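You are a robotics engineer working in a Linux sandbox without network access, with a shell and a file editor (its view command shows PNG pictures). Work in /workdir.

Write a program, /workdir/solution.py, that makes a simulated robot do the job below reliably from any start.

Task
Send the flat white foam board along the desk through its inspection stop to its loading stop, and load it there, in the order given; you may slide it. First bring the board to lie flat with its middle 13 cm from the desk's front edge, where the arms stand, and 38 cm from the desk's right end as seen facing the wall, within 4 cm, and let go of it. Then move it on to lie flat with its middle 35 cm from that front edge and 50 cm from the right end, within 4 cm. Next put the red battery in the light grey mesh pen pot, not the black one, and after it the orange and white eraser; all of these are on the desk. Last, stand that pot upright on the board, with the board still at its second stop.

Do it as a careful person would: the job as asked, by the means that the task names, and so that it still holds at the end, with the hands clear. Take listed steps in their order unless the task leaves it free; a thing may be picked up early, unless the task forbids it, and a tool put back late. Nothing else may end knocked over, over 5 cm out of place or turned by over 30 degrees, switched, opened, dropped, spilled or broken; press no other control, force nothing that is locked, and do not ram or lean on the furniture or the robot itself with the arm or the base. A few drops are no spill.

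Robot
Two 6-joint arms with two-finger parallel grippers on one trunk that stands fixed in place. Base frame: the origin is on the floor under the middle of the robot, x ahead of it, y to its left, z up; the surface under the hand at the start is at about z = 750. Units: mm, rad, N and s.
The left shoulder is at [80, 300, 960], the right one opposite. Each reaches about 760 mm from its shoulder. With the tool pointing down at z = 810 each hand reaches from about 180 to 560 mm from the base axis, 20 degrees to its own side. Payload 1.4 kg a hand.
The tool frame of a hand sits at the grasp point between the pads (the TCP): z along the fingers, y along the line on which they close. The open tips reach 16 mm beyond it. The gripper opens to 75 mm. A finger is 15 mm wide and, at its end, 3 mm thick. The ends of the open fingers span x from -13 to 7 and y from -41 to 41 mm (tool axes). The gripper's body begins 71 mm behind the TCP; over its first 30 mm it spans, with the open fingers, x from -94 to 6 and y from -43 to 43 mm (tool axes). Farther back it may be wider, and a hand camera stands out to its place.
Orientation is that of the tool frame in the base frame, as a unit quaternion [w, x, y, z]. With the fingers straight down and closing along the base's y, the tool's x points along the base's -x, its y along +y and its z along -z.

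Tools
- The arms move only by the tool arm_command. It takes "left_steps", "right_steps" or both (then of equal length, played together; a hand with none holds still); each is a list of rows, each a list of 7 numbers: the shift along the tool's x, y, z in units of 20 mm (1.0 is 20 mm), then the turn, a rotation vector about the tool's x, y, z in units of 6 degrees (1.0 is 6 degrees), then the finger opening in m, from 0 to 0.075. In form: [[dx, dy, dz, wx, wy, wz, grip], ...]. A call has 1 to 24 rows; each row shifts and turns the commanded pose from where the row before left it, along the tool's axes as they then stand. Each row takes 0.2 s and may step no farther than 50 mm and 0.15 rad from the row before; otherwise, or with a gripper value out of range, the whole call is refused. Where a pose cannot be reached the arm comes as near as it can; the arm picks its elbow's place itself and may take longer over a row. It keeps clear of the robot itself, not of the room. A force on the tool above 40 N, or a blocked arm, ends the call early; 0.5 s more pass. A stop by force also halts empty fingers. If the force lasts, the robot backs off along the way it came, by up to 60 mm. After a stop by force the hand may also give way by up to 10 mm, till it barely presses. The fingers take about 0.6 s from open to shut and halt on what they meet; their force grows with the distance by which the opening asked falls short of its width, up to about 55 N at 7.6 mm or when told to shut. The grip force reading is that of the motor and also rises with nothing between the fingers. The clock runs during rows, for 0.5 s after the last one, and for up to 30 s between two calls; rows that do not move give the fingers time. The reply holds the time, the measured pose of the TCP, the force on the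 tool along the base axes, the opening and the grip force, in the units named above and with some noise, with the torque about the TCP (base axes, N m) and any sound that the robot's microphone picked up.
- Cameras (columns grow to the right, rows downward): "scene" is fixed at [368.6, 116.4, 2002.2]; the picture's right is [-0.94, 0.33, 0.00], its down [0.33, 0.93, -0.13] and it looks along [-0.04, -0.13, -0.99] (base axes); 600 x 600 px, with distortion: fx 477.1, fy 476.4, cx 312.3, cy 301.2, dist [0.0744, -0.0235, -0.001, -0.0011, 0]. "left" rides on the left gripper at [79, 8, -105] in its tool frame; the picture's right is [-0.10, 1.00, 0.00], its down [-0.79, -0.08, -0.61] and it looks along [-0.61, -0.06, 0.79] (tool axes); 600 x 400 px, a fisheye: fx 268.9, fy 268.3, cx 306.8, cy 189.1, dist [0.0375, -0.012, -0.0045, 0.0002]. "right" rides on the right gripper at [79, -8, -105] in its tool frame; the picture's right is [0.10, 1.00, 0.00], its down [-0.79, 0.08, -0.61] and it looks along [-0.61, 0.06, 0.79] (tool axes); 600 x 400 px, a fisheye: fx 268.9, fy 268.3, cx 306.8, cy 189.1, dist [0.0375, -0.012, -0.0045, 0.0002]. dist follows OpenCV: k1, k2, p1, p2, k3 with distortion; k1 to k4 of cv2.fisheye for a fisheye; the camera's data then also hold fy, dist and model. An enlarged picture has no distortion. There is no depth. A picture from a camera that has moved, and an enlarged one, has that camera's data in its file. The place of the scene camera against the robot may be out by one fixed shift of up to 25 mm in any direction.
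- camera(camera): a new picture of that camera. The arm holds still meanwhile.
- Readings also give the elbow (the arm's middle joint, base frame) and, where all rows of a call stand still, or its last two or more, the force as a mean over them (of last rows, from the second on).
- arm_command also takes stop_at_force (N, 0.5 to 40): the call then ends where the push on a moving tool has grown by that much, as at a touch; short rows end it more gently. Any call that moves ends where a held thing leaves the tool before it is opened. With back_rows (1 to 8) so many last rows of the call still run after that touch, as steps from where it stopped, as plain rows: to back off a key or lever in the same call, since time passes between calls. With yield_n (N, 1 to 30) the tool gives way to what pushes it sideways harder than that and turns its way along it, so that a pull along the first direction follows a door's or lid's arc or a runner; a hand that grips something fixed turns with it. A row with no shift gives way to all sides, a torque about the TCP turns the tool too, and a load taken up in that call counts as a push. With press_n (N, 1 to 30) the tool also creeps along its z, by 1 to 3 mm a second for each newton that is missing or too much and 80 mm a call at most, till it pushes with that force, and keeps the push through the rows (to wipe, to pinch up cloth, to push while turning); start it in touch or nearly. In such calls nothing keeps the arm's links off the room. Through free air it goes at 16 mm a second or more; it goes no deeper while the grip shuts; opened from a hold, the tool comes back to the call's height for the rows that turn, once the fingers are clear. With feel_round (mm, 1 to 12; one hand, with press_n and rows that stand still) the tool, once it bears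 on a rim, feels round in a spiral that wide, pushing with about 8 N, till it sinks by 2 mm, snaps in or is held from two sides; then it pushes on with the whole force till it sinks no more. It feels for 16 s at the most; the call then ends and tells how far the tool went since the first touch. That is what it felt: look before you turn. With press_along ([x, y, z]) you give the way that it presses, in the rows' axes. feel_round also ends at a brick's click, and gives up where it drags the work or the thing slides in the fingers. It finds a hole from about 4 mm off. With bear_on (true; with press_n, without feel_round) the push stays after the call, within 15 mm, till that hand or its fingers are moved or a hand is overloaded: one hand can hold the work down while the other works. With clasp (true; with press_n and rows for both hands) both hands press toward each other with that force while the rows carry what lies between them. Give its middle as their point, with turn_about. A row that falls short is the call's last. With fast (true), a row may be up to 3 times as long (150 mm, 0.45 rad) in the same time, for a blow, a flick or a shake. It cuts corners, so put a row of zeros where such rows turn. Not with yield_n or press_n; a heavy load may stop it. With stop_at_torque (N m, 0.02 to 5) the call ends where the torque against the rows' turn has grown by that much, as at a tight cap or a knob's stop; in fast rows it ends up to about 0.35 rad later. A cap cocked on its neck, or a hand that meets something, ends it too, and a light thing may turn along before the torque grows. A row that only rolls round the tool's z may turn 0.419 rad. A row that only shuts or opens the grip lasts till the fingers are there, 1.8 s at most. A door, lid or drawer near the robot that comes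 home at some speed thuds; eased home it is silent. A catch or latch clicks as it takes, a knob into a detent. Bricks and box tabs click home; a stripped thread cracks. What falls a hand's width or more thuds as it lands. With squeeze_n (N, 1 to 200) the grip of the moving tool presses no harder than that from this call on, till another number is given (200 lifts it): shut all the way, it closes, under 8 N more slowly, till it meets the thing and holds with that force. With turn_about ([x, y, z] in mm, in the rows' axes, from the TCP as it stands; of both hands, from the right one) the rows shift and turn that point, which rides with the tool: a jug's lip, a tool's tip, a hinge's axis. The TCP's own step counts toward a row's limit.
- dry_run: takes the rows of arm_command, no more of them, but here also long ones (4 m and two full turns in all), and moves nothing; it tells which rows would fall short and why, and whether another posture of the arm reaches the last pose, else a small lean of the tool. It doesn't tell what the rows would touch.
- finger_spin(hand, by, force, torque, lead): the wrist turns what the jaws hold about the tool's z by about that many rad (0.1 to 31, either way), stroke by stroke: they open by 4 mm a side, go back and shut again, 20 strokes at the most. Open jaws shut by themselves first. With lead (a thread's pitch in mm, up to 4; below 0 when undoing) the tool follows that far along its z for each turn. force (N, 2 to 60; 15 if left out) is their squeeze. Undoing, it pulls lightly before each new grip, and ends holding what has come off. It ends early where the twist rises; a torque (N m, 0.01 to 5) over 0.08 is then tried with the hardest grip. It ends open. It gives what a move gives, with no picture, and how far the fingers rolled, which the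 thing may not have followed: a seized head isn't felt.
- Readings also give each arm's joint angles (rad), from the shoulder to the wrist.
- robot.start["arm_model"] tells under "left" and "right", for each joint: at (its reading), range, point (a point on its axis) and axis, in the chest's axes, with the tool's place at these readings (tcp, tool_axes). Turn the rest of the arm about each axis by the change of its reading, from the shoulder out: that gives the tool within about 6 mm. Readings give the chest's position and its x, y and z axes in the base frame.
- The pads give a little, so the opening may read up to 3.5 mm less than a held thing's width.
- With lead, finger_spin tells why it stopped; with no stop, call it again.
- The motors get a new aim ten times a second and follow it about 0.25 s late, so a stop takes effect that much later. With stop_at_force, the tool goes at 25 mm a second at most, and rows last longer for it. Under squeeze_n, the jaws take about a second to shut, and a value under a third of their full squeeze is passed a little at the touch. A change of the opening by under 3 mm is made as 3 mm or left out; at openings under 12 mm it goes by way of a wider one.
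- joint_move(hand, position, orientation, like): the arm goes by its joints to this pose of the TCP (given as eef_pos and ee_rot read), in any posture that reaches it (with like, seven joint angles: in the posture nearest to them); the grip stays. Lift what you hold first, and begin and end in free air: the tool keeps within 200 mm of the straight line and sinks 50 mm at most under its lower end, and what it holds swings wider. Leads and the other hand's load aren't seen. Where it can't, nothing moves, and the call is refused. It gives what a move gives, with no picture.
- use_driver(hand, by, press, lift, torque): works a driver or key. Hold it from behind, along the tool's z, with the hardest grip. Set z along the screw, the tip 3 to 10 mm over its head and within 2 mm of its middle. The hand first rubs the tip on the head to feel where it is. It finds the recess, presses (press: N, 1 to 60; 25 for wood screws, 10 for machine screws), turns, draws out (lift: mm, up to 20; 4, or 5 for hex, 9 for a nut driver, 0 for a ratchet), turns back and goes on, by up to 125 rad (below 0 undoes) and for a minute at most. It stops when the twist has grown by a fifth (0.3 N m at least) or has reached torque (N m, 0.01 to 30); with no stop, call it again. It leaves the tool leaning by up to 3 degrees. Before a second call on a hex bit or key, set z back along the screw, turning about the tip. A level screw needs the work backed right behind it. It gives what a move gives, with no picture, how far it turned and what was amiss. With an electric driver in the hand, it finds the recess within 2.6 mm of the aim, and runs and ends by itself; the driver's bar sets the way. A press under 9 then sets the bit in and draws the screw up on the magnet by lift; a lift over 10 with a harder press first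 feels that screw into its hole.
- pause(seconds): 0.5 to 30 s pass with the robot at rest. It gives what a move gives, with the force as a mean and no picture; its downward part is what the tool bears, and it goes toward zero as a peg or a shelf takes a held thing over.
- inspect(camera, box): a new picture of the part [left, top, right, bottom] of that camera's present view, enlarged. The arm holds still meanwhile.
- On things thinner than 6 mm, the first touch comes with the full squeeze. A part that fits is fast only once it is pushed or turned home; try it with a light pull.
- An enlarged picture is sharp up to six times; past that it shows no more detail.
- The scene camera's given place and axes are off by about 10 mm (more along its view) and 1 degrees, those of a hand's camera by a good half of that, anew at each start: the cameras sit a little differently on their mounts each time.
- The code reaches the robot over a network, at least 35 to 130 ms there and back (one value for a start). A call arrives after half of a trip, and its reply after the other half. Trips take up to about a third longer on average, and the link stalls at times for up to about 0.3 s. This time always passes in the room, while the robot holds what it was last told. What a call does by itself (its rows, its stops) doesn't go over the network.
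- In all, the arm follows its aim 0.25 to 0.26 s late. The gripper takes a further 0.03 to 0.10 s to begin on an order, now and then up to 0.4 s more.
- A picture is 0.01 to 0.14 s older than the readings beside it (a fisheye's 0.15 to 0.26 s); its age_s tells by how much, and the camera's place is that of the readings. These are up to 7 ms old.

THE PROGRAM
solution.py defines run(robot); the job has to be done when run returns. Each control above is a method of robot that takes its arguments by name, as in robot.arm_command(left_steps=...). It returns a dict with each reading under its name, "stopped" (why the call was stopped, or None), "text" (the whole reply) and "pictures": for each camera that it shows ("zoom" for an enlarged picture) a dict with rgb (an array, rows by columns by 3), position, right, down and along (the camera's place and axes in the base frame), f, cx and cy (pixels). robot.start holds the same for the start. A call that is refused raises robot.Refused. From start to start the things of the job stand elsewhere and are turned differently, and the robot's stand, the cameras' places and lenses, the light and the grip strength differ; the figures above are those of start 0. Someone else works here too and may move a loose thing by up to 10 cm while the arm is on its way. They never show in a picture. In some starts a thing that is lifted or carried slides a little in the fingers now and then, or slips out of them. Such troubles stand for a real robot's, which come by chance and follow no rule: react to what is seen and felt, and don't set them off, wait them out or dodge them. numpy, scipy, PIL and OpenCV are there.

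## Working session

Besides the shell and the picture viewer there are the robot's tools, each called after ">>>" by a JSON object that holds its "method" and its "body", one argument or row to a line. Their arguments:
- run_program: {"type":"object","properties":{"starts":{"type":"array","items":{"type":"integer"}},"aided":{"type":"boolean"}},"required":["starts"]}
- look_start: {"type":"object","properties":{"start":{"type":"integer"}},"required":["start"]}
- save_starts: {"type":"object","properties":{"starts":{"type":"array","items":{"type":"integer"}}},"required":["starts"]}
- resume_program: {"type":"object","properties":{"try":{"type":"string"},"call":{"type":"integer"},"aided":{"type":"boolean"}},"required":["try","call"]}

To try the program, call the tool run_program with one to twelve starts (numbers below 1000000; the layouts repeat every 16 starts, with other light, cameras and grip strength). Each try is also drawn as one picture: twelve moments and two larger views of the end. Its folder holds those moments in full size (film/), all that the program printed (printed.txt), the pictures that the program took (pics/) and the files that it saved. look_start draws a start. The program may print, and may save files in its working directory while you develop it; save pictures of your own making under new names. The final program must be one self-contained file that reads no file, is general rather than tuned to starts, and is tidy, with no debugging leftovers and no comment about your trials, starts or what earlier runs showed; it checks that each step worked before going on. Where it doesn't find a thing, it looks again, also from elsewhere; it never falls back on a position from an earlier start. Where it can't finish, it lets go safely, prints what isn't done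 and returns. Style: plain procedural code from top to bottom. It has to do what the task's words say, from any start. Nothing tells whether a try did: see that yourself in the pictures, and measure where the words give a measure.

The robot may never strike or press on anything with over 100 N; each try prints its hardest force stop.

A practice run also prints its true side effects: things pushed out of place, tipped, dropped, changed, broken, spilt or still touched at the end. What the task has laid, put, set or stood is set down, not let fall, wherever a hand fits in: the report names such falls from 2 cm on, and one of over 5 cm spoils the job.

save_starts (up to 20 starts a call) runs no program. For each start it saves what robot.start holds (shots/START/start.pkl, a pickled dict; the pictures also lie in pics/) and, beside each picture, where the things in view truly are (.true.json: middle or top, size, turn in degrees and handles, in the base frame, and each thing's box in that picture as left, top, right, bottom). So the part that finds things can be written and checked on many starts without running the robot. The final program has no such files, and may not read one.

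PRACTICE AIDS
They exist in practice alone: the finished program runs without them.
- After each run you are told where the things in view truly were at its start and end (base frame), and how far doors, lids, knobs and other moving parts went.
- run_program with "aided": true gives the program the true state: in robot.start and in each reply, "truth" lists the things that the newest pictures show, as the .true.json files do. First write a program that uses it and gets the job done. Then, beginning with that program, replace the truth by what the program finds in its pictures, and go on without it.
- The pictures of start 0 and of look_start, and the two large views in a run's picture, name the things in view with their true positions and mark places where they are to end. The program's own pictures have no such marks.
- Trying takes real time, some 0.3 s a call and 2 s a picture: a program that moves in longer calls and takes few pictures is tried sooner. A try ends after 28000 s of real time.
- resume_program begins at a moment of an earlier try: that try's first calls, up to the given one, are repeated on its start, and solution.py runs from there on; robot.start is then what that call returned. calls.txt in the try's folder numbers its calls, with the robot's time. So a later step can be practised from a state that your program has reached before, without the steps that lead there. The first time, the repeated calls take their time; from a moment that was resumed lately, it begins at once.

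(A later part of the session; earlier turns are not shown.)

```bash
cd /workdir/dev; cat p2_vision.py
```

```text
# ---------------------------------------------------------------- pictures

def ramp(value, low, high):
    return np.clip((value - low) / (high - low), 0, 1)


def unit(vectors):
    return vectors / np.linalg.norm(vectors, axis=-1, keepdims=True)


def heading(yaw):
    return np.array([np.cos(np.radians(yaw)), np.sin(np.radians(yaw)), 0.0])


def turn(degrees):
    return Rotation.from_rotvec(degrees, degrees=True).as_matrix()


def develop(picture):
    """Camera data and colour layers (0 to 1) of a picture, with the desk's wood as the reference."""
    log = np.log(cv2.GaussianBlur(picture["rgb"].astype(np.float32), (0, 0), 0.7) + 6)
    warm, blue, light = log[..., 0] - log[..., 1], log[..., 2] - log[..., 1], log[..., 1]
    yellow = 0.5 * warm - blue
    lit = light > np.percentile(light, 90) - 1.1
    top = np.percentile(yellow[lit & (warm < np.median(warm[lit]) + 0.25)], 95)
    wood = lit & (yellow > top - 0.15) & (yellow < top)
    warm, blue, light, yellow = (m - np.median(m[wood]) for m in (warm, blue, light, yellow))
    grey, dark, bright = ramp(-yellow, 0.08, 0.28), ramp(-light, 0.9, 1.25), ramp(light, 0.1, 0.35)
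    coloured = ramp(warm, 0.15, 0.35) * ramp(light + warm, -1.9, -1.5)
    orange = ramp((0.35 - blue) / np.maximum(warm + 0.1, 0.1), 0.35, 0.65)
    odd = np.maximum(grey, coloured)
    unknown = dark * (1 - coloured)
    view = {key: picture[key] for key in ("f", "cx", "cy", "fy", "dist", "model") if key in picture}
    view["eye"] = np.array(picture["position"], float)
    view["axes"] = np.array([picture["right"], picture["down"], picture["along"]], float)
    view["layers"] = {
        "wood": (1 - odd) * (1 - ramp(-light, 1.3, 1.7)),
        "odd": odd * (1 - unknown) + 0.3 * unknown,
        "white": grey * bright,
        "mesh": np.maximum(grey * (1 - ramp(light, 0.15, 0.35)), coloured) * (1 - unknown) + 0.3 * unknown,
        "red": coloured * (1 - orange),
        "orange": coloured * orange,
        "dark": ramp(-light, 0.3, 1.2),
    }
    return view


def project(view, points):
    """Pixel columns and rows of points given in the map's frame."""
    local = (points - view["eye"]).astype(np.float32) @ view["axes"].T.astype(np.float32)
    x, y, z = local[..., 0], local[..., 1], local[..., 2]
    k = [float(value) for value in view.get("dist", np.zeros(5))]
    if view.get("model") == "fisheye":
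        radius = np.hypot(x, y) + 1e-6
        angle = np.arctan2(radius, z)
        a2 = np.minimum(angle * angle, 1.7)
        gain = angle * (1 + a2 * (k[0] + a2 * (k[1] + a2 * (k[2] + a2 * k[3])))) / radius
        x, y = x * gain, y * gain
    else:
        x, y = x / np.maximum(z, 1), y / np.maximum(z, 1)
        r2 = np.minimum(x * x + y * y, 1.5)
        gain = 1 + r2 * (k[0] + r2 * (k[1] + r2 * k[4]))
        x, y = (x * gain + 2 * k[2] * x * y + k[3] * (r2 + 2 * x * x),
                y * gain + 2 * k[3] * x * y + k[2] * (r2 + 2 * y * y))
    return float(view["cx"]) + float(view["f"]) * x, float(view["cy"]) + float(view.get("fy", view["f"])) * y


def sample(view, layer, points):
    """A layer's values at a two-dimensional array of points; the picture's border continues outward."""
    columns, rows = project(view, points)
    return cv2.remap(view["layers"][layer], columns, rows, cv2.INTER_LINEAR, borderMode=cv2.BORDER_REPLICATE)


def in_view(view, points, margin=2):
    columns, rows = project(view, points)
    height, width = view["layers"]["wood"].shape
    inside = (columns > margin) & (columns < width - margin) & (rows > margin) & (rows < height - margin)
    if view.get("model") == "fisheye":
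        inside &= np.hypot(columns - view["cx"], rows - view["cy"]) < 0.48 * width - margin
    return inside


def grid(xs, ys, z):
    x, y = np.meshgrid(xs, ys, indexing="ij")
    return np.dstack([x, y, np.full(x.shape, z)])


# ---------------------------------------------------------------- shapes
# A shape is a list of probes (layer, points, weights); where it matches, the weighted sum is near 1.

def edge_probes(layer, points, outward, gaps, share=1.0):
    """Probes that expect the layer on the inner side of an outline and not on its outer side."""
    inner = np.vstack([points - gap * outward for gap, _ in gaps])
    outer = np.vstack([points + gap * outward for _, gap in gaps])
    return layer, np.vstack([inner, outer]), np.repeat([share, -share], len(inner)) / len(inner)


def box_outline(centre, yaw, size, eye, count):
    """Points on the silhouette of a lying box, and their outward directions."""
    points, outward = [], []
    for side in range(4):
        normal, along = heading(yaw + 90 * side), heading(yaw + 90 * side + 90)
        middle = centre + normal * size[side % 2] / 2
        middle = middle - UP * size[2] / 2 * np.sign((eye - middle) @ normal)
        points += [middle + step * size[1 - side % 2] * along for step in np.linspace(-0.42, 0.42, count)]
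        outward += [normal] * count
    return np.array(points), np.array(outward)


def ring_outline(centre, radius, eye, count):
    """Points on a level circle, and their outward directions across the line of sight."""
    radial = np.array([heading(angle) for angle in np.arange(count) * 360 / count])
    points = centre + radius * radial
    return points, unit(np.cross(np.cross(UP, radial), eye - points))


def board_shape(board, eye, gaps=(1.5, 4, 12)):
    centre = board["at"] + UP * BOARD[2] / 2
    top = box_outline(centre + UP * 13, board["yaw"], BOARD * [1, 1, 0], eye, 10)
    whole = box_outline(centre, board["yaw"], BOARD, eye, 10)
    return [edge_probes("white", *top, [(gap, gap) for gap in gaps], 0.4),
            edge_probes("wood", whole[0], -whole[1], [(gap, gap) for gap in gaps], 0.6)]


def pot_shape(pot, eye, gaps=(1.5, 4, 8)):
    """Probes about the rim and the floor, weighted by how much of the pot each line of sight meets."""
    rim, across_rim = ring_outline(pot["at"] + UP * (POT_HEIGHT - 3.5), POT_RADIUS, eye, 40)
    floor, across_floor = ring_outline(pot["at"] + UP * 3, POT_RADIUS, eye, 28)
    points = [rim + step * across_rim for step in (-1.2, 0, 1.2)]
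    points += [rim + sign * (gap + 3.2) * across_rim for gap in gaps[:2] for sign in (-1, 1)]
    points += [floor + sign * gap * across_floor for gap in gaps for sign in (-1, 1)]
    points = np.vstack(points)
    origin, rays = eye - pot["at"], points - eye
    on_floor = origin + rays * ((3 - origin[2]) / rays[:, 2:])
    solid, clear = np.hypot(on_floor[:, 0], on_floor[:, 1]) < POT_RADIUS, np.ones(len(points))
    a, b = (rays[:, :2] ** 2).sum(1), rays[:, :2] @ origin[:2]
    spread = b * b - a * (origin[:2] @ origin[:2] - POT_RADIUS ** 2)
    for sign in (-1, 1):
        height = origin[2] + rays[:, 2] * (-b + sign * np.sqrt(np.maximum(spread, 0))) / a
        clear *= np.where((spread > 0) & (height > 0) & (height < POT_HEIGHT), 0.68, 1)
    solid[:3 * len(rim)] = True
    expected = np.where(solid, 1, 1 - clear)
    weights = expected - expected.mean()
    return [("mesh", points, weights / (weights @ expected))]


def bowl_shape(bowl, eye, gaps=(2, 6, 15)):
    rim, across = ring_outline(bowl["at"] + UP * (BOWL_HEIGHT - 2), BOWL_RADIUS, eye, 48)
    return [edge_probes("wood", rim, -across, [(gap, gap) for gap in gaps])]


def item_shape(name, item, eye):
    """Probes in and about the item, weighted by what each line of sight meets; its yaw points to the pale end."""
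    size, frame = item["size"], turn(UP * item["yaw"])
    centre = item["at"] + UP * size[2] / 2
    points = (np.arange(600)[:, None] * [0.81917, 0.67104, 0.5497] % 1 - 0.5) * (size + [14, 14, 8])
    rays = points[:, None] + unit(points - (eye - centre) @ frame)[:, None] * np.arange(-60, 60, 1.5)[:, None]
    inside = (np.abs(rays) < size / 2).all(2)
    if name == "battery":
        inside &= np.hypot(rays[..., 1], rays[..., 2]) < size[1] / 2
    solid = inside.any(1)
    coloured = solid & (rays[np.arange(len(rays)), inside.argmax(1), 0] < ITEMS[name]["coloured"] - size[0] / 2)
    return [(layer, centre + points @ frame.T, share * np.where(met, 1 / met.sum(), -1 / (~met).sum()))
            for layer, met, share in (("odd", solid, 0.4), (ITEMS[name]["colour"], coloured, 0.6))]


def shape_of(name, thing, eye):
    if name in ITEMS:
        return item_shape(name, thing, eye)
    return {"board": board_shape, "pot": pot_shape, "bowl": bowl_shape}[name](thing, eye)


def desk_edge(desk, side, eye, gaps=(2, 6, 16)):
    """The desk's front edge (side 0) or its right end (side 1); its "at" is the corner between them."""
    inward, along = heading(desk["yaw"] + 90 * side), heading(desk["yaw"] + 90 - 90 * side)
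    points = desk["at"] + np.arange(25, (1100, 620)[side], 15)[:, None] * along
    if (eye - desk["at"]) @ inward < 0:
        points = points - UP * DESK_THICKNESS
    return [edge_probes("wood", points, np.tile(-inward, (len(points), 1)), [(gap, gap) for gap in gaps])]


def finger_shape(opening, eye):
    """The silhouettes of the two fingertips, in the tool's frame."""
    points, outward = [], []
    for side in (-1, 1):
        corners = (FINGER_OUTLINE + [0, opening / 2, 0]) * [1, side, 1]
        for start, end in zip(corners, corners[1:]):
            points += [start + step * (end - start) for step in np.linspace(0.1, 0.9, 6)]
            outward += [side * unit(np.cross(eye - start, end - start))] * 6
    return [edge_probes("dark", np.array(points), np.array(outward), [(0.6, 0.6), (1.2, 2), (1.5, 5)])]


# ---------------------------------------------------------------- fitting

def match(view, shape, pivot, moves):
    """How well a shape matches after each move: a shift, and a rotation vector about the pivot."""
    scores = np.zeros(len(moves))
    for first in range(0, len(moves), 1000):
        part = moves[first:first + 1000]
        turns = turn(part[:, 3:]).transpose(0, 2, 1).astype(np.float32)
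        shifts = (pivot + part[:, None, :3]).astype(np.float32)
        for layer, points, weights in shape:
            moved = (points - pivot).astype(np.float32) @ turns + shifts
            scores[first:first + 1000] += sample(view, layer, moved) @ weights
    return scores


def settle(view, shape, pivot, spread, stiffness=(0,) * 6, rounds=14, count=200):
    """The move that matches best, by a shrinking random search; stiffness holds its parts toward zero."""
    random = np.random.default_rng(0)
    mean, cover = np.zeros(6), np.diag(np.square(spread, dtype=float))
    for _ in range(rounds):
        moves = random.multivariate_normal(mean, cover, count)
        moves[0] = mean
        scores = match(view, shape, pivot, moves) - 0.01 * np.square(moves * stiffness).sum(1)
        elite = moves[np.argsort(-scores)[:count // 10]]
        cover = 0.75 * (elite - mean).T @ (elite - mean) / len(elite) + 0.25 * cover
        mean = elite.mean(0)
    return mean, match(view, shape, pivot, mean[None])[0]


def sweep(view, shape, thing, places, yaws=(0,), keep=1):
    """The thing at the best matching few of many places and turns, each 40 mm from the better ones."""
    moves = np.array([[*(place - thing["at"]), 0, 0, yaw] for place in places for yaw in yaws])
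    scores, found = match(view, shape, thing["at"], moves), []
    for _ in range(keep):
        move = moves[np.argmax(scores)]
        found.append(moved_by(thing, move, scores.max()))
        scores[np.linalg.norm(moves[:, :2] - move[:2], axis=1) < 40] = -9
    return found


def best(fits):
    return max(fits, key=lambda fit: fit["score"], default=None)


def moved_by(thing, move, score):
    return {**thing, "at": thing["at"] + move[:3], "yaw": thing.get("yaw", 0) + move[5], "score": score}


def refine(view, name, thing, slack=0.0):
    """The thing fitted near where it is taken to be. Slack is the doubt about the camera's tilt in degrees;
    with it, a large thing's height is fitted too and given as its "lift"."""
    floor, firm = thing["at"][2], 1 / max(slack, 0.1)
    free, spin = slack * (name not in ITEMS), {"pot": 0, "bowl": 0, "board": 0.4}.get(name, 1.5)
    for reach in (6, 2):
        pivot = thing["at"] + UP * POT_HEIGHT * (name == "pot")
        spread = (reach, reach, free * reach / 1.5, free, free, spin * reach)
        move, score = settle(view, shape_of(name, thing, view["eye"]), pivot, spread, (0, 0, firm / 5, firm, firm, 0), rounds=12)
        thing = moved_by(thing, move, score)
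    return {**thing, "at": np.r_[thing["at"][:2], floor], "lift": thing["at"][2] - floor}


def places_in(view, area, z, step):
    """Places of an area (x from, x to, y from, y to) that the picture shows."""
    places = grid(np.arange(area[0], area[1] + 1, step), np.arange(area[2], area[3] + 1, step), z).reshape(-1, 3)
    return places[in_view(view, places)]


def around(place, reach):
    return place[0] - reach, place[0] + reach, place[1] - reach, place[1] + reach


def find_desk(view):
    """The desk's front right corner and its turn, with a score for each of the two edges."""
    desk = {"at": np.array([260.0, -570.0, DESK_Z]), "yaw": 0.0}
    for side, yaws in ((0, np.arange(-9, 9.1, 0.75)), (1, (0,)), (0, (0,))):
        shifts = np.arange(-260, 261, 4)[:, None] * heading(desk["yaw"] + 90 * side)
        desk = sweep(view, desk_edge(desk, side, view["eye"], (4, 10, 20)), desk, desk["at"] + shifts, yaws)[0]
    shape = desk_edge(desk, 0, view["eye"]) + desk_edge(desk, 1, view["eye"])
    desk = moved_by(desk, *settle(view, shape, desk["at"], (4, 4, 0, 0, 0, 0.5)))
    desk["edges"] = [match(view, desk_edge(desk, side, view["eye"]), desk["at"], np.zeros((1, 6)))[0] for side in (0, 1)]
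    return desk


def find_board(view, area, slack):
    places = places_in(view, area, DESK_Z, 12)
    if len(places):
        patch = grid((-50, 0, 50), (-50, 0, 50), BOARD[2]).reshape(-1, 3)
        places = places[sample(view, "white", places[:, None] + patch).mean(1) > 0.3]
    if len(places) == 0:
        return None
    board = {"at": places.mean(0), "yaw": 0.0}
    board = sweep(view, board_shape(board, view["eye"], (12,)), board, places, np.arange(0, 180, 7.5))[0]
    return best(refine(view, "board", {**board, "yaw": board["yaw"] + extra}, slack) for extra in (0, 90))


def find_pot(view, area, z, slack):
    """The grey pot standing at height z."""
    places = places_in(view, area, z, 6)
    if len(places):
        disc = np.vstack([ring_outline(np.zeros(3), radius, UP * 1000, 10)[0] for radius in (15, 30)])
        places = places[sample(view, "mesh", places[:, None] + disc).mean(1) > 0.45]
    if len(places) == 0:
        return None
    fits = []
    for lift in (0, -12, 12) if slack else (0,):
        pot = {"at": places.mean(0) + UP * lift}
        fits += sweep(view, pot_shape(pot, view["eye"], (4, 8)), pot, places + UP * lift, keep=2)
    pot = best(refine(view, "pot", fit, slack) for fit in fits)
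    return {**pot, "at": np.r_[pot["at"][:2], z], "lift": pot["at"][2] + pot["lift"] - z}


def find_bowl(view, area):
    places = places_in(view, area, DESK_Z, 10)
    if len(places) == 0:
        return None
    bowl = {"at": places.mean(0)}
    return refine(view, "bowl", sweep(view, bowl_shape(bowl, view["eye"], (10,)), bowl, places)[0])


def colour_spots(view, colour, area, z):
    """Middles of the patches of a colour on a level plane, largest first."""
    plane = grid(np.arange(area[0], area[1], 1.5), np.arange(area[2], area[3], 1.5), z)
    mask = ((sample(view, colour, plane) > 0.5) & in_view(view, plane)).astype(np.uint8)
    mask = cv2.morphologyEx(mask, cv2.MORPH_CLOSE, np.ones((7, 7), np.uint8))
    count, labels, stats, _ = cv2.connectedComponentsWithStats(mask)
    sizes = stats[:, cv2.CC_STAT_AREA] * 1.5 ** 2
    return [plane[labels == n].mean(0) for n in sorted(range(1, count), key=lambda n: -sizes[n]) if 50 < sizes[n] < 3000]


def find_items(view, name, area):
    """What may be this item lying on the desk; the eraser may also lie on its narrow side."""
    fits = []
    sizes = [ITEMS[name]["size"]] + ([ITEMS[name]["size"][[0, 2, 1]]] if name == "eraser" else [])
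    for spot, size in itertools.product(colour_spots(view, ITEMS[name]["colour"], area, DESK_Z + 10)[:4], sizes):
        places = grid(*(spot[:2, None] + np.arange(-18, 19, 3)), DESK_Z).reshape(-1, 3)
        items = [{"at": places.mean(0), "yaw": yaw, "size": size} for yaw in range(0, 360, 15)]
        item = best(sweep(view, item_shape(name, item, view["eye"]), item, places)[0] for item in items)
        fits.append(refine(view, name, item))
    return fits
```

```bash
cd /workdir/dev; cat p3_motion.py
```

```text
# ---------------------------------------------------------------- arm geometry

def wrap(degrees, period=360):
    return (degrees + period / 2) % period - period / 2


def apart(first, second):
    """The level distance between two places."""
    return float(np.hypot(first[0] - second[0], first[1] - second[1]))


def cheapest(options):
    return min(options, key=lambda option: option["cost"], default=None)


def bearing(hand, place):
    return np.degrees(np.arctan2(place[1] - hand["base"][1], place[0] - hand["base"][0]))


def tool_axes(pose):
    return Rotation.from_euler("ZYX", [pose[3], -pose[4], pose[5]], degrees=True).as_matrix() * [-1, 1, -1]


def raised(pose, height):
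    return pose + [0, 0, height, 0, 0, 0]


def placed(angles, tool_point, place):
    """The pose with these angles that brings a point of the tool to a place."""
    pose = np.r_[place, angles]
    pose[:3] -= tool_axes(pose) @ tool_point
    return pose


def posture(hand, place, axes):
    """The arm's spare reach (mm, or thirds of a degree to a joint's limit) and the axes of its wrist."""
    wrist = place + axes @ WRIST
    azimuth = bearing(hand, wrist)
    tilt = np.arctan2(axes[:, 2] @ heading(azimuth), -axes[2, 2])
    out = apart(wrist, hand["base"]) - 20 - WRIST_LINK * np.sin(tilt)
    high = wrist[2] - hand["base"][2] + WRIST_LINK * np.cos(tilt)
    span = np.hypot(out, high)
    bend = np.arccos(np.clip((span ** 2 - UPPER_ARM ** 2 - FOREARM ** 2) / (2 * UPPER_ARM * FOREARM), -1, 1))
    shoulder = np.arctan2(out, high) - np.arctan2(FOREARM * np.sin(bend), UPPER_ARM + FOREARM * np.cos(bend))
    frame = tool_axes([0, 0, 0, azimuth, np.degrees(tilt), 0])
    roll = np.arctan2(axes[:, 1] @ frame[:, 0], axes[:, 0] @ frame[:, 0])
    limits = (1.536 - abs(np.pi - 0.24 - tilt - shoulder - bend), 2.06 - abs(roll), 2.6 - bend, shoulder + 0.6)
    return min(UPPER_ARM + FOREARM - span, 3 * np.degrees(min(limits))), frame


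def as_read(hand, pose):
    """The place and axes that the arm reads when its tool truly has this pose in the map."""
    place, axes = pose[:3] - hand["bias"], tool_axes(pose)
    return place, turn(-posture(hand, place, axes)[1] @ hand["lean"]) @ axes


def spare(hand, *poses):
    return min(posture(hand, *as_read(hand, pose))[0] for pose in poses)


def eased(hand, pose):
    """The pose, pitched outward no more than the arm needs to reach it."""
    options = [pose + [0, 0, 0, 0, extra, 0] for extra in range(0, 61, 2) if extra == 0 or pose[4] + extra < 55]
    return next((option for option in options if spare(hand, option) > 6), options[-1])


def gripper_points(opening):
    """Points all over the gripper in its tool frame: the fingers, then the body, the camera and the wrist."""
    fingers = []
    for z in np.linspace(16, -66, 12):
        back, thick = (np.interp(-z, -FINGER_SECTIONS[:, 0], FINGER_SECTIONS[:, n]) for n in (1, 2))
        fingers += [(x, side * (opening / 2 + thick), z) for x in np.linspace(back, 6, 5) for side in (-1, 1)]
    body = list(itertools.product(np.linspace(-92, 6, 5), (-45, -22, 0, 22, 45), (-66, -82)))
    body += list(itertools.product((20, 50, 79, 100), (-22, 0, 22), (-105, -135)))
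    for radius, z in ((30, -100), (70, -136)):
        body += [radius * heading(angle) + [-44, 0, z] for angle in range(0, 360, 30)]
    return np.array(fingers), np.array(body, float)


def gap_to(name, thing, points):
    """The distance of each point from a thing, negative inside it."""
    local = points - thing["at"]
    if name in ("pot", "bowl"):
        radius, height = (POT_RADIUS, POT_HEIGHT) if name == "pot" else (BOWL_RADIUS, BOWL_HEIGHT)
        aside = np.hypot(local[:, 0], local[:, 1]) - radius
    else:
        size = BOARD if name == "board" else thing["size"]
        aside, height = (np.abs(local @ turn(UP * thing["yaw"])) - size / 2)[:, :2].max(1), size[2]
    return np.maximum(aside, local[:, 2] - height)


def clearance(job, pose, gripper, touched):
    """The least gap between the gripper and the desk or any thing; the fingers may touch the named things."""
    fingers, body = (points @ tool_axes(pose).T + pose[:3] for points in gripper)
    gaps = [body[:, 2].min() - DESK_Z]
    for name, thing in job["map"].items():
        gaps.append(gap_to(name, thing, body if name in touched else np.vstack([fingers, body])).min())
    return min(gaps)


def resting(angles, tool_point, place, gripper):
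    """The pose with a tool point over a place and the lowest fingertip at that place's height."""
    pose = placed(angles, tool_point, place)
    pose[2] = place[2] - (gripper[0] @ tool_axes(pose)[2]).min()
    return pose


# ---------------------------------------------------------------- moving

def reading(job, hand):
    """The tool's place and axes as the arm reads them."""
    reply, name = job["reply"], hand["name"]
    return np.array(reply[name + "_eef_pos"], float), Rotation.from_quat(np.roll(reply[name + "_ee_rot"], -1)).as_matrix()


def leaning(job, hand):
    """The turn from the tool's axes as read to its true ones."""
    return turn(posture(hand, *reading(job, hand))[1] @ hand["lean"])


def pose_of(job, hand):
    place, axes = reading(job, hand)
    angles = Rotation.from_matrix(leaning(job, hand) @ axes * [-1, 1, -1]).as_euler("ZYX", degrees=True)
    return np.r_[place + hand["bias"], angles * [1, -1, 1]]


def opening_of(job, hand):
    return job["reply"][hand["name"] + "_opening"]


def holds(job, hand):
    return hand["grip"] == 0 and opening_of(job, hand) > 1.5


def command(job, hand, steps, **options):
    """Play steps (a shift and a rotation vector in the tool's axes) with the hand's grip; False if stopped."""
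    rows = [[*map(float, step[:3] / 20), *map(float, step[3:] / 6), float(hand["grip"]) / 1000] for step in steps]
    hand["parked"] = False
    for first in range(0, len(rows), 24):
        job["reply"] = job["robot"].arm_command(**{hand["name"] + "_steps": rows[first:first + 24]}, **options)
        log_move(job, hand, len(rows), options)  #DBG
        if job["reply"]["stopped"]:
            return False
    return True


def set_grip(job, hand, opening):
    hand["grip"] = opening
    command(job, hand, np.zeros((1, 6)))
    return opening_of(job, hand)


def shift(job, hand, vector, step=15, **options):
    """Shift the tool from where it is commanded, without a turn."""
    count = int(np.linalg.norm(vector) / step) + 1
    return command(job, hand, [np.r_[vector @ reading(job, hand)[1] / count, 0, 0, 0]] * count, **options)


def follow(job, hand, poses, step=30):
    """Move in straight lines from where the tool is read through some poses."""
    place, axes = reading(job, hand)
    steps = []
    for pose in poses:
        goal, goal_axes = as_read(hand, pose)
        spin = Rotation.from_matrix(axes.T @ goal_axes).as_rotvec(degrees=True)
        count = int(max(np.linalg.norm(goal - place) / step, np.linalg.norm(spin) / 7.5)) + 1
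        steps += [np.r_[(goal - place) @ axes @ turn(spin * n / count), spin] / count for n in range(count)]
        place, axes = goal, goal_axes
    return command(job, hand, steps)


def trim(job, hand, pose, within=3.0):
    """Take out what the soft joints left of a move in free air; back off if something holds the tool up."""
    for _ in range(3):
        error = pose - pose_of(job, hand)
        if np.linalg.norm(error[:3]) < within and np.abs(wrap(error[3:])).max() < 2 * within:
            break
        if not follow(job, hand, [pose]):
            return False
        if error[2] < -9 and pose[2] - pose_of(job, hand)[2] < 0.65 * error[2]:
            log("blocked", error, pose - pose_of(job, hand))  #DBG
            shift(job, hand, UP * (30 - 2 * error[2]))
            return False
    return np.linalg.norm((pose - pose_of(job, hand))[:3]) < 5 * within


def arc(hand, start, goal, step):
    """Poses from start to goal that swing round the arm's base, as its joints do."""
    ends = []
    for pose in (start, goal):
        azimuth = bearing(hand, pose)
        ends.append(np.r_[azimuth, apart(pose, hand["base"]), pose[2], wrap(pose[3] - azimuth), pose[4:]])
    change = np.abs(ends[1] - ends[0])
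    length = np.hypot(np.radians(change[0]) * max(ends[0][1], ends[1][1]), np.hypot(change[1], change[2]))
    count = int(max(length / step, np.hypot(change[0] + change[3], np.hypot(*change[4:])) / 7)) + 1
    return [np.r_[(hand["base"] + radius * heading(azimuth))[:2], z, azimuth + twist, pitch, roll]
            for azimuth, radius, z, twist, pitch, roll in np.linspace(*ends, count + 1)]


def travel(job, hand, goal, step=40, within=5.0):
    """Rise over everything on the desk, swing across and come straight down to the goal."""
    start, goal = pose_of(job, hand), eased(hand, goal)
    ends = [raised(pose, max(TRAVEL_Z - pose[2], 0)) for pose in (start, goal)]
    path = [eased(hand, pose) for pose in arc(hand, *ends, step - 1)]
    if start[2] < TRAVEL_Z - 50:
        path.insert(0, raised(start, (TRAVEL_Z - start[2]) / 2))
    if not follow(job, hand, path, step):
        return False
    if goal[2] < TRAVEL_Z - 10 and not (trim(job, hand, path[-1], 6) and follow(job, hand, [goal], 25)):
        return False
    return trim(job, hand, goal, within)


def rest_pose(hand, eye):
    """A pose swung out to the side, in which the arm hides little of what lies ahead from the scene camera."""
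    options = []
    for swing, radius in ((80, 300), (110, 400), (140, 400)):
        azimuth = swing * np.sign(hand["base"][1])
        arm = hand["base"] + np.outer((0.3, 0.6, 1, 1.2, 1), radius * heading(azimuth)) + np.outer((240, 210, 170, 100, 0), UP)
        shadow = eye + (arm - eye) * (DESK_Z - eye[2]) / (arm[:, 2:] - eye[2])
        hidden = ramp(shadow[:, 0], 170, 330) @ ramp(-np.abs(shadow[:, 1]), -700, -550)
        options.append({"cost": hidden + swing / 100, "pose": np.r_[arm[-1], azimuth, 10, 0]})
    return cheapest(options)["pose"]


def park(job, but=None):
    """Swing the hands clear of the desk and of the scene camera's view."""
    for hand in job["hands"]:
        if hand is not but and not hand["parked"]:
            travel(job, hand, hand["rest"], within=20)
            hand["parked"] = True


def pressing(job, hand, force):
    return {"press_n": force, "press_along": [float(value) for value in -reading(job, hand)[1][2]]}


def sink_to(job, hand, z):
    """Go gently straight down to a height, unless something is in the way; gives what is left of the way."""
    for _ in range(3):
        before = pose_of(job, hand)[2]
        if before - z < 6:
            break
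        shift(job, hand, UP * (z - before), 10, stop_at_force=12)
        if before - pose_of(job, hand)[2] < 2:
            break
    log("sink", pose_of(job, hand)[2] - z)  #DBG
    return pose_of(job, hand)[2] - z


def touch_down(job, hand, z):
    """Sink until the tool bears lightly on what is under it; gives its height over the expected z."""
    for attempt in range(4):
        before = pose_of(job, hand)[2]
        if not command(job, hand, np.zeros((11, 6)), **pressing(job, hand, 3)):
            break
        after = pose_of(job, hand)[2]
        if after < z - 20 or (attempt and after > before - 2):
            break
    return pose_of(job, hand)[2] - z


# ---------------------------------------------------------------- looking

def scene_view(job, place=None, reach=200):
    """The scene camera's view, or its enlargement about a place."""
    view = develop(job["robot"].camera(camera="scene")["pictures"]["scene"]) if place is None else job["scene"]
    if place is not None:
        height, width = view["layers"]["wood"].shape
        half = min(int(view["f"] * reach / np.linalg.norm(view["eye"] - place)), width // 2, height // 2)
        column, row = (int(np.clip(value, half, size - half)) for value, size in zip(project(view, place), (width, height)))
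        box = [column - half, row - half, column + half, row + half]
        view = develop(job["robot"].inspect(camera="scene", box=box)["pictures"]["zoom"])
    view["eye"] += job["scene_shift"]
    return view


def mounted(job, hand, view):
    """A hand camera's view with its given place corrected for the mount, the lean and the bias."""
    (place, axes), lean = reading(job, hand), leaning(job, hand)
    eye = place + hand["bias"] + lean @ (view["eye"] - place + axes @ hand["mount"])
    return {**view, "eye": eye, "axes": view["axes"] @ lean.T}


def hand_view(job, hand):
    return mounted(job, hand, develop(job["robot"].camera(camera=hand["name"])["pictures"][hand["name"]]))


def on_desk(job, place):
    """A place given from the desk's front edge and right end, in the map's frame."""
    return job["desk"]["at"] + turn(UP * job["desk"]["yaw"]) @ [*place, 0]


def work_area(job):
    (x, y, _), (depth, length) = job["desk"]["at"], WORK_AREA
    return x - 20, x + depth, y - 20, y + length


def find(job, view, name, area, slack=0.0):
    """A thing within an area of a view, or None. What seems to lie in or behind the steel bowl is a reflection."""
    if name == "board":
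        fits = [find_board(view, area, slack)]
    elif name == "bowl":
        fits = [find_bowl(view, area)]
    elif name == "pot":
        fits = [find_pot(view, area, DESK_Z + height, slack) for height in (0, BOARD[2])]
        fits = [fit for fit in fits if fit and abs(floor_at(job, fit["at"]) - fit["at"][2]) < 1]
    else:
        fits = find_items(view, name, area)
    log_find(job, name, [best(f for f in fits if f)])  #DBG
    fits = [fit for fit in fits if fit and fit["score"] > LEAST_SCORE[name][slack > 0]]
    if name != "bowl" and "bowl" in job["map"]:
        sights = [fit["at"] + np.arange(0, 400, 10)[:, None] * unit(view["eye"] - fit["at"]) for fit in fits]
        fits = [fit for fit, sight in zip(fits, sights) if gap_to("bowl", job["map"]["bowl"], sight + UP * 5).min() > -8]
    return best(fits)


def floor_at(job, place):
    """The height of what a thing at this place stands on."""
    board = job["map"].get("board")
    return DESK_Z + (BOARD[2] if board and gap_to("board", board, np.array([[*place[:2], 0]]))[0] < 0 else 0)


def lookout(hand, place, distance):
    """A pose from which the hand's camera has a place in the middle of its clear view."""
    poses = [placed((bearing(hand, place), pitch, 0), UP * distance, place) for pitch in range(-10, 46, 5)]
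    poses = [raised(pose, max(TRAVEL_Z - pose[2], 0)) for pose in poses]
    return next((pose for pose in poses if spare(hand, pose) > 10), poses[-1])


def nearest_hand(job, place):
    return min(job["hands"], key=lambda hand: apart(hand["base"], place))


def locate(job, name):
    """Find a thing anew and put it in the map: with the scene camera, else with the hands from several places."""
    park(job)
    known = job["map"].get(name)
    thing = known and find(job, scene_view(job, known["at"]), name, around(known["at"], 150))
    if not thing:
        thing = find(job, scene_view(job), name, work_area(job))
        thing = thing and find(job, scene_view(job, thing["at"]), name, around(thing["at"], 50))
    places = [on_desk(job, place) for place in itertools.product((110, 320), (200, 480, 760, 1040))]
    if known:
        places = [known["at"]] + sorted(places, key=lambda place: apart(place, known["at"]))
    for place in places:
        if thing:
            break
        hand = nearest_hand(job, place)
        park(job, but=hand)
        hand["grip"] = 0
        if travel(job, hand, lookout(hand, place, 200)):
            thing = find(job, hand_view(job, hand), name, around(place, 220), 1.5)
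    if thing:
        job["map"][name] = thing
    return thing


def survey(job):
    """Bring the map up to date from one scene picture."""
    park(job)
    view = scene_view(job)
    for name, known in job["map"].items():
        thing = find(job, view, name, around(known["at"], 130))
        if thing and apart(thing["at"], known["at"]) > 12:
            job["map"][name] = thing


def map_desk(job):
    """Find the desk and the things on it in the scene picture, at the scale that the board's size gives."""
    for _ in range(3):
        park(job)
        job["scene"] = scene_view(job)
        job["desk"] = find_desk(job["scene"])
        if min(job["desk"]["edges"]) > 0.25:
            break
    else:
        return False
    board = find(job, job["scene"], "board", work_area(job))
    view = board and scene_view(job, board["at"], 190)
    board = board and find(job, view, "board", around(board["at"], 40))
    if board:
        places = board["at"] + np.arange(-50, 51)[:, None] * unit(view["eye"] - board["at"])
        job["scene_shift"] = board["at"] - sweep(view, board_shape(board, view["eye"], (0.5, 1, 2)), board, places)[0]["at"]
        job["scene"]["eye"] += job["scene_shift"]
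        job["desk"] = find_desk(job["scene"])
        job["map"]["board"] = board
    for name in ("bowl", "pot", *ITEMS):
        thing = find(job, job["scene"], name, work_area(job))
        if thing:
            job["map"][name] = thing
    log_map(job)  #DBG
    return True


def map_shape(job, eye):
    """All that the map holds, as one shape."""
    shape = desk_edge(job["desk"], 0, eye) + desk_edge(job["desk"], 1, eye)
    for name, thing in job["map"].items():
        share = 1 / 3 if name in ITEMS else 1
        shape += [(layer, points, share * weights) for layer, points, weights in shape_of(name, thing, eye)]
    return shape


def register(job, hand, name):
    """Measure the hand camera's mount against the fingertips, then the hand's bias and lean against the map."""
    landmark = job["map"][name]["at"]
    park(job, but=hand)
    hand["grip"] = WIDE_OPEN
    travel(job, hand, lookout(hand, 0.8 * landmark + 0.2 * on_desk(job, np.divide(WORK_AREA, 2)), 220))
    given = develop(job["robot"].camera(camera=hand["name"])["pictures"][hand["name"]])
    place, axes = reading(job, hand)
    view = {**given, "eye": (given["eye"] - place) @ axes, "axes": given["axes"] @ axes}
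    shape = finger_shape(WIDE_OPEN, view["eye"])
    tips = sweep(view, shape, {"at": np.zeros(3)}, grid(*[np.arange(-21, 22, 1.5)] * 2, 0).reshape(-1, 3))[0]["at"]
    move, score = settle(view, [(layer, points + tips, weights) for layer, points, weights in shape], tips, (3, 3, 5, 0, 0, 0))
    if score > 0.45:
        hand["mount"] = -tips - move[:3]
    log("mount", hand["name"], hand["mount"], score)  #DBG
    seen = find(job, mounted(job, hand, given), name, around(landmark, 130), 4)
    if not seen:
        return False
    hand["bias"] += landmark - seen["at"]
    for spread in (4, 1.5):
        view, pose = mounted(job, hand, given), pose_of(job, hand)
        move, score = settle(view, map_shape(job, view["eye"]), landmark, (spread, spread, 2 * spread, *[0.8 * spread] * 3),
                             (0, 0, 0.05, 0.25, 0.25, 0.25), rounds=20, count=500)
        hand["bias"] += landmark + (pose[:3] - landmark - move[:3]) @ turn(move[3:]) - pose[:3]
        hand["lean"] -= move[3:] @ posture(hand, place, axes)[1]
        log("register", hand["name"], "bias", hand["bias"], "lean", hand["lean"], score)  #DBG
    hand["registered"] = hand["bias"].copy()
    return True


def sighted(job, view, name):
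    """A thing in a hand's view: at its place in the map, unless another place nearby matches clearly better."""
    known = job["map"][name]
    same, other = refine(view, name, known, 1.5), find(job, view, name, around(known["at"], 140), 1.5)
    log(" same", same["at"], "score", same["score"])  #DBG
    seen = other if other and other["score"] > same["score"] + 0.08 else same
    return seen if seen["score"] > LEAST_SCORE[name][1] else None


def offset_of(name, seen, known, eye):
    """How far a thing is seen from its place in the map; along the line of sight, an item's is the likeliest."""
    offset = seen["at"] + UP * seen["lift"] - known["at"]
    if name in ITEMS:
        offset -= (heading(seen["yaw"]) - heading(known["yaw"])) * (known["size"][0] - ITEMS[name]["coloured"]) / 2
        sight = seen["at"] - eye
        offset -= sight * (offset @ (sight * [1, 1, 2])) / (sight @ (sight * [1, 1, 2]))
    return offset


def confirm(job, hand, name, reach):
    """Look at a thing from the hand. A small offset corrects the hand's bias; otherwise the thing is found anew."""
    known, view = job["map"][name], hand_view(job, hand)
    seen = sighted(job, view, name)
    log("confirm", name, "offset", seen and offset_of(name, seen, known, view["eye"]), "off", seen and apart(seen["at"], known["at"]))  #DBG
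    if seen and apart(seen["at"], known["at"]) < reach:
        if name in ITEMS and (abs(wrap(seen["yaw"] - known["yaw"], 180)) > 12 or (seen["size"] != known["size"]).any()):
            log("NOTE turned", seen["yaw"], known["yaw"], seen["size"])  #DBG
            job["map"][name] = {**seen, "at": known["at"]}
            return False
        hand["bias"] -= offset_of(name, seen, known, view["eye"])
        return True
    if not holds(job, hand):
        locate(job, name)
    elif seen:
        job["map"][name] = seen
    return False
```

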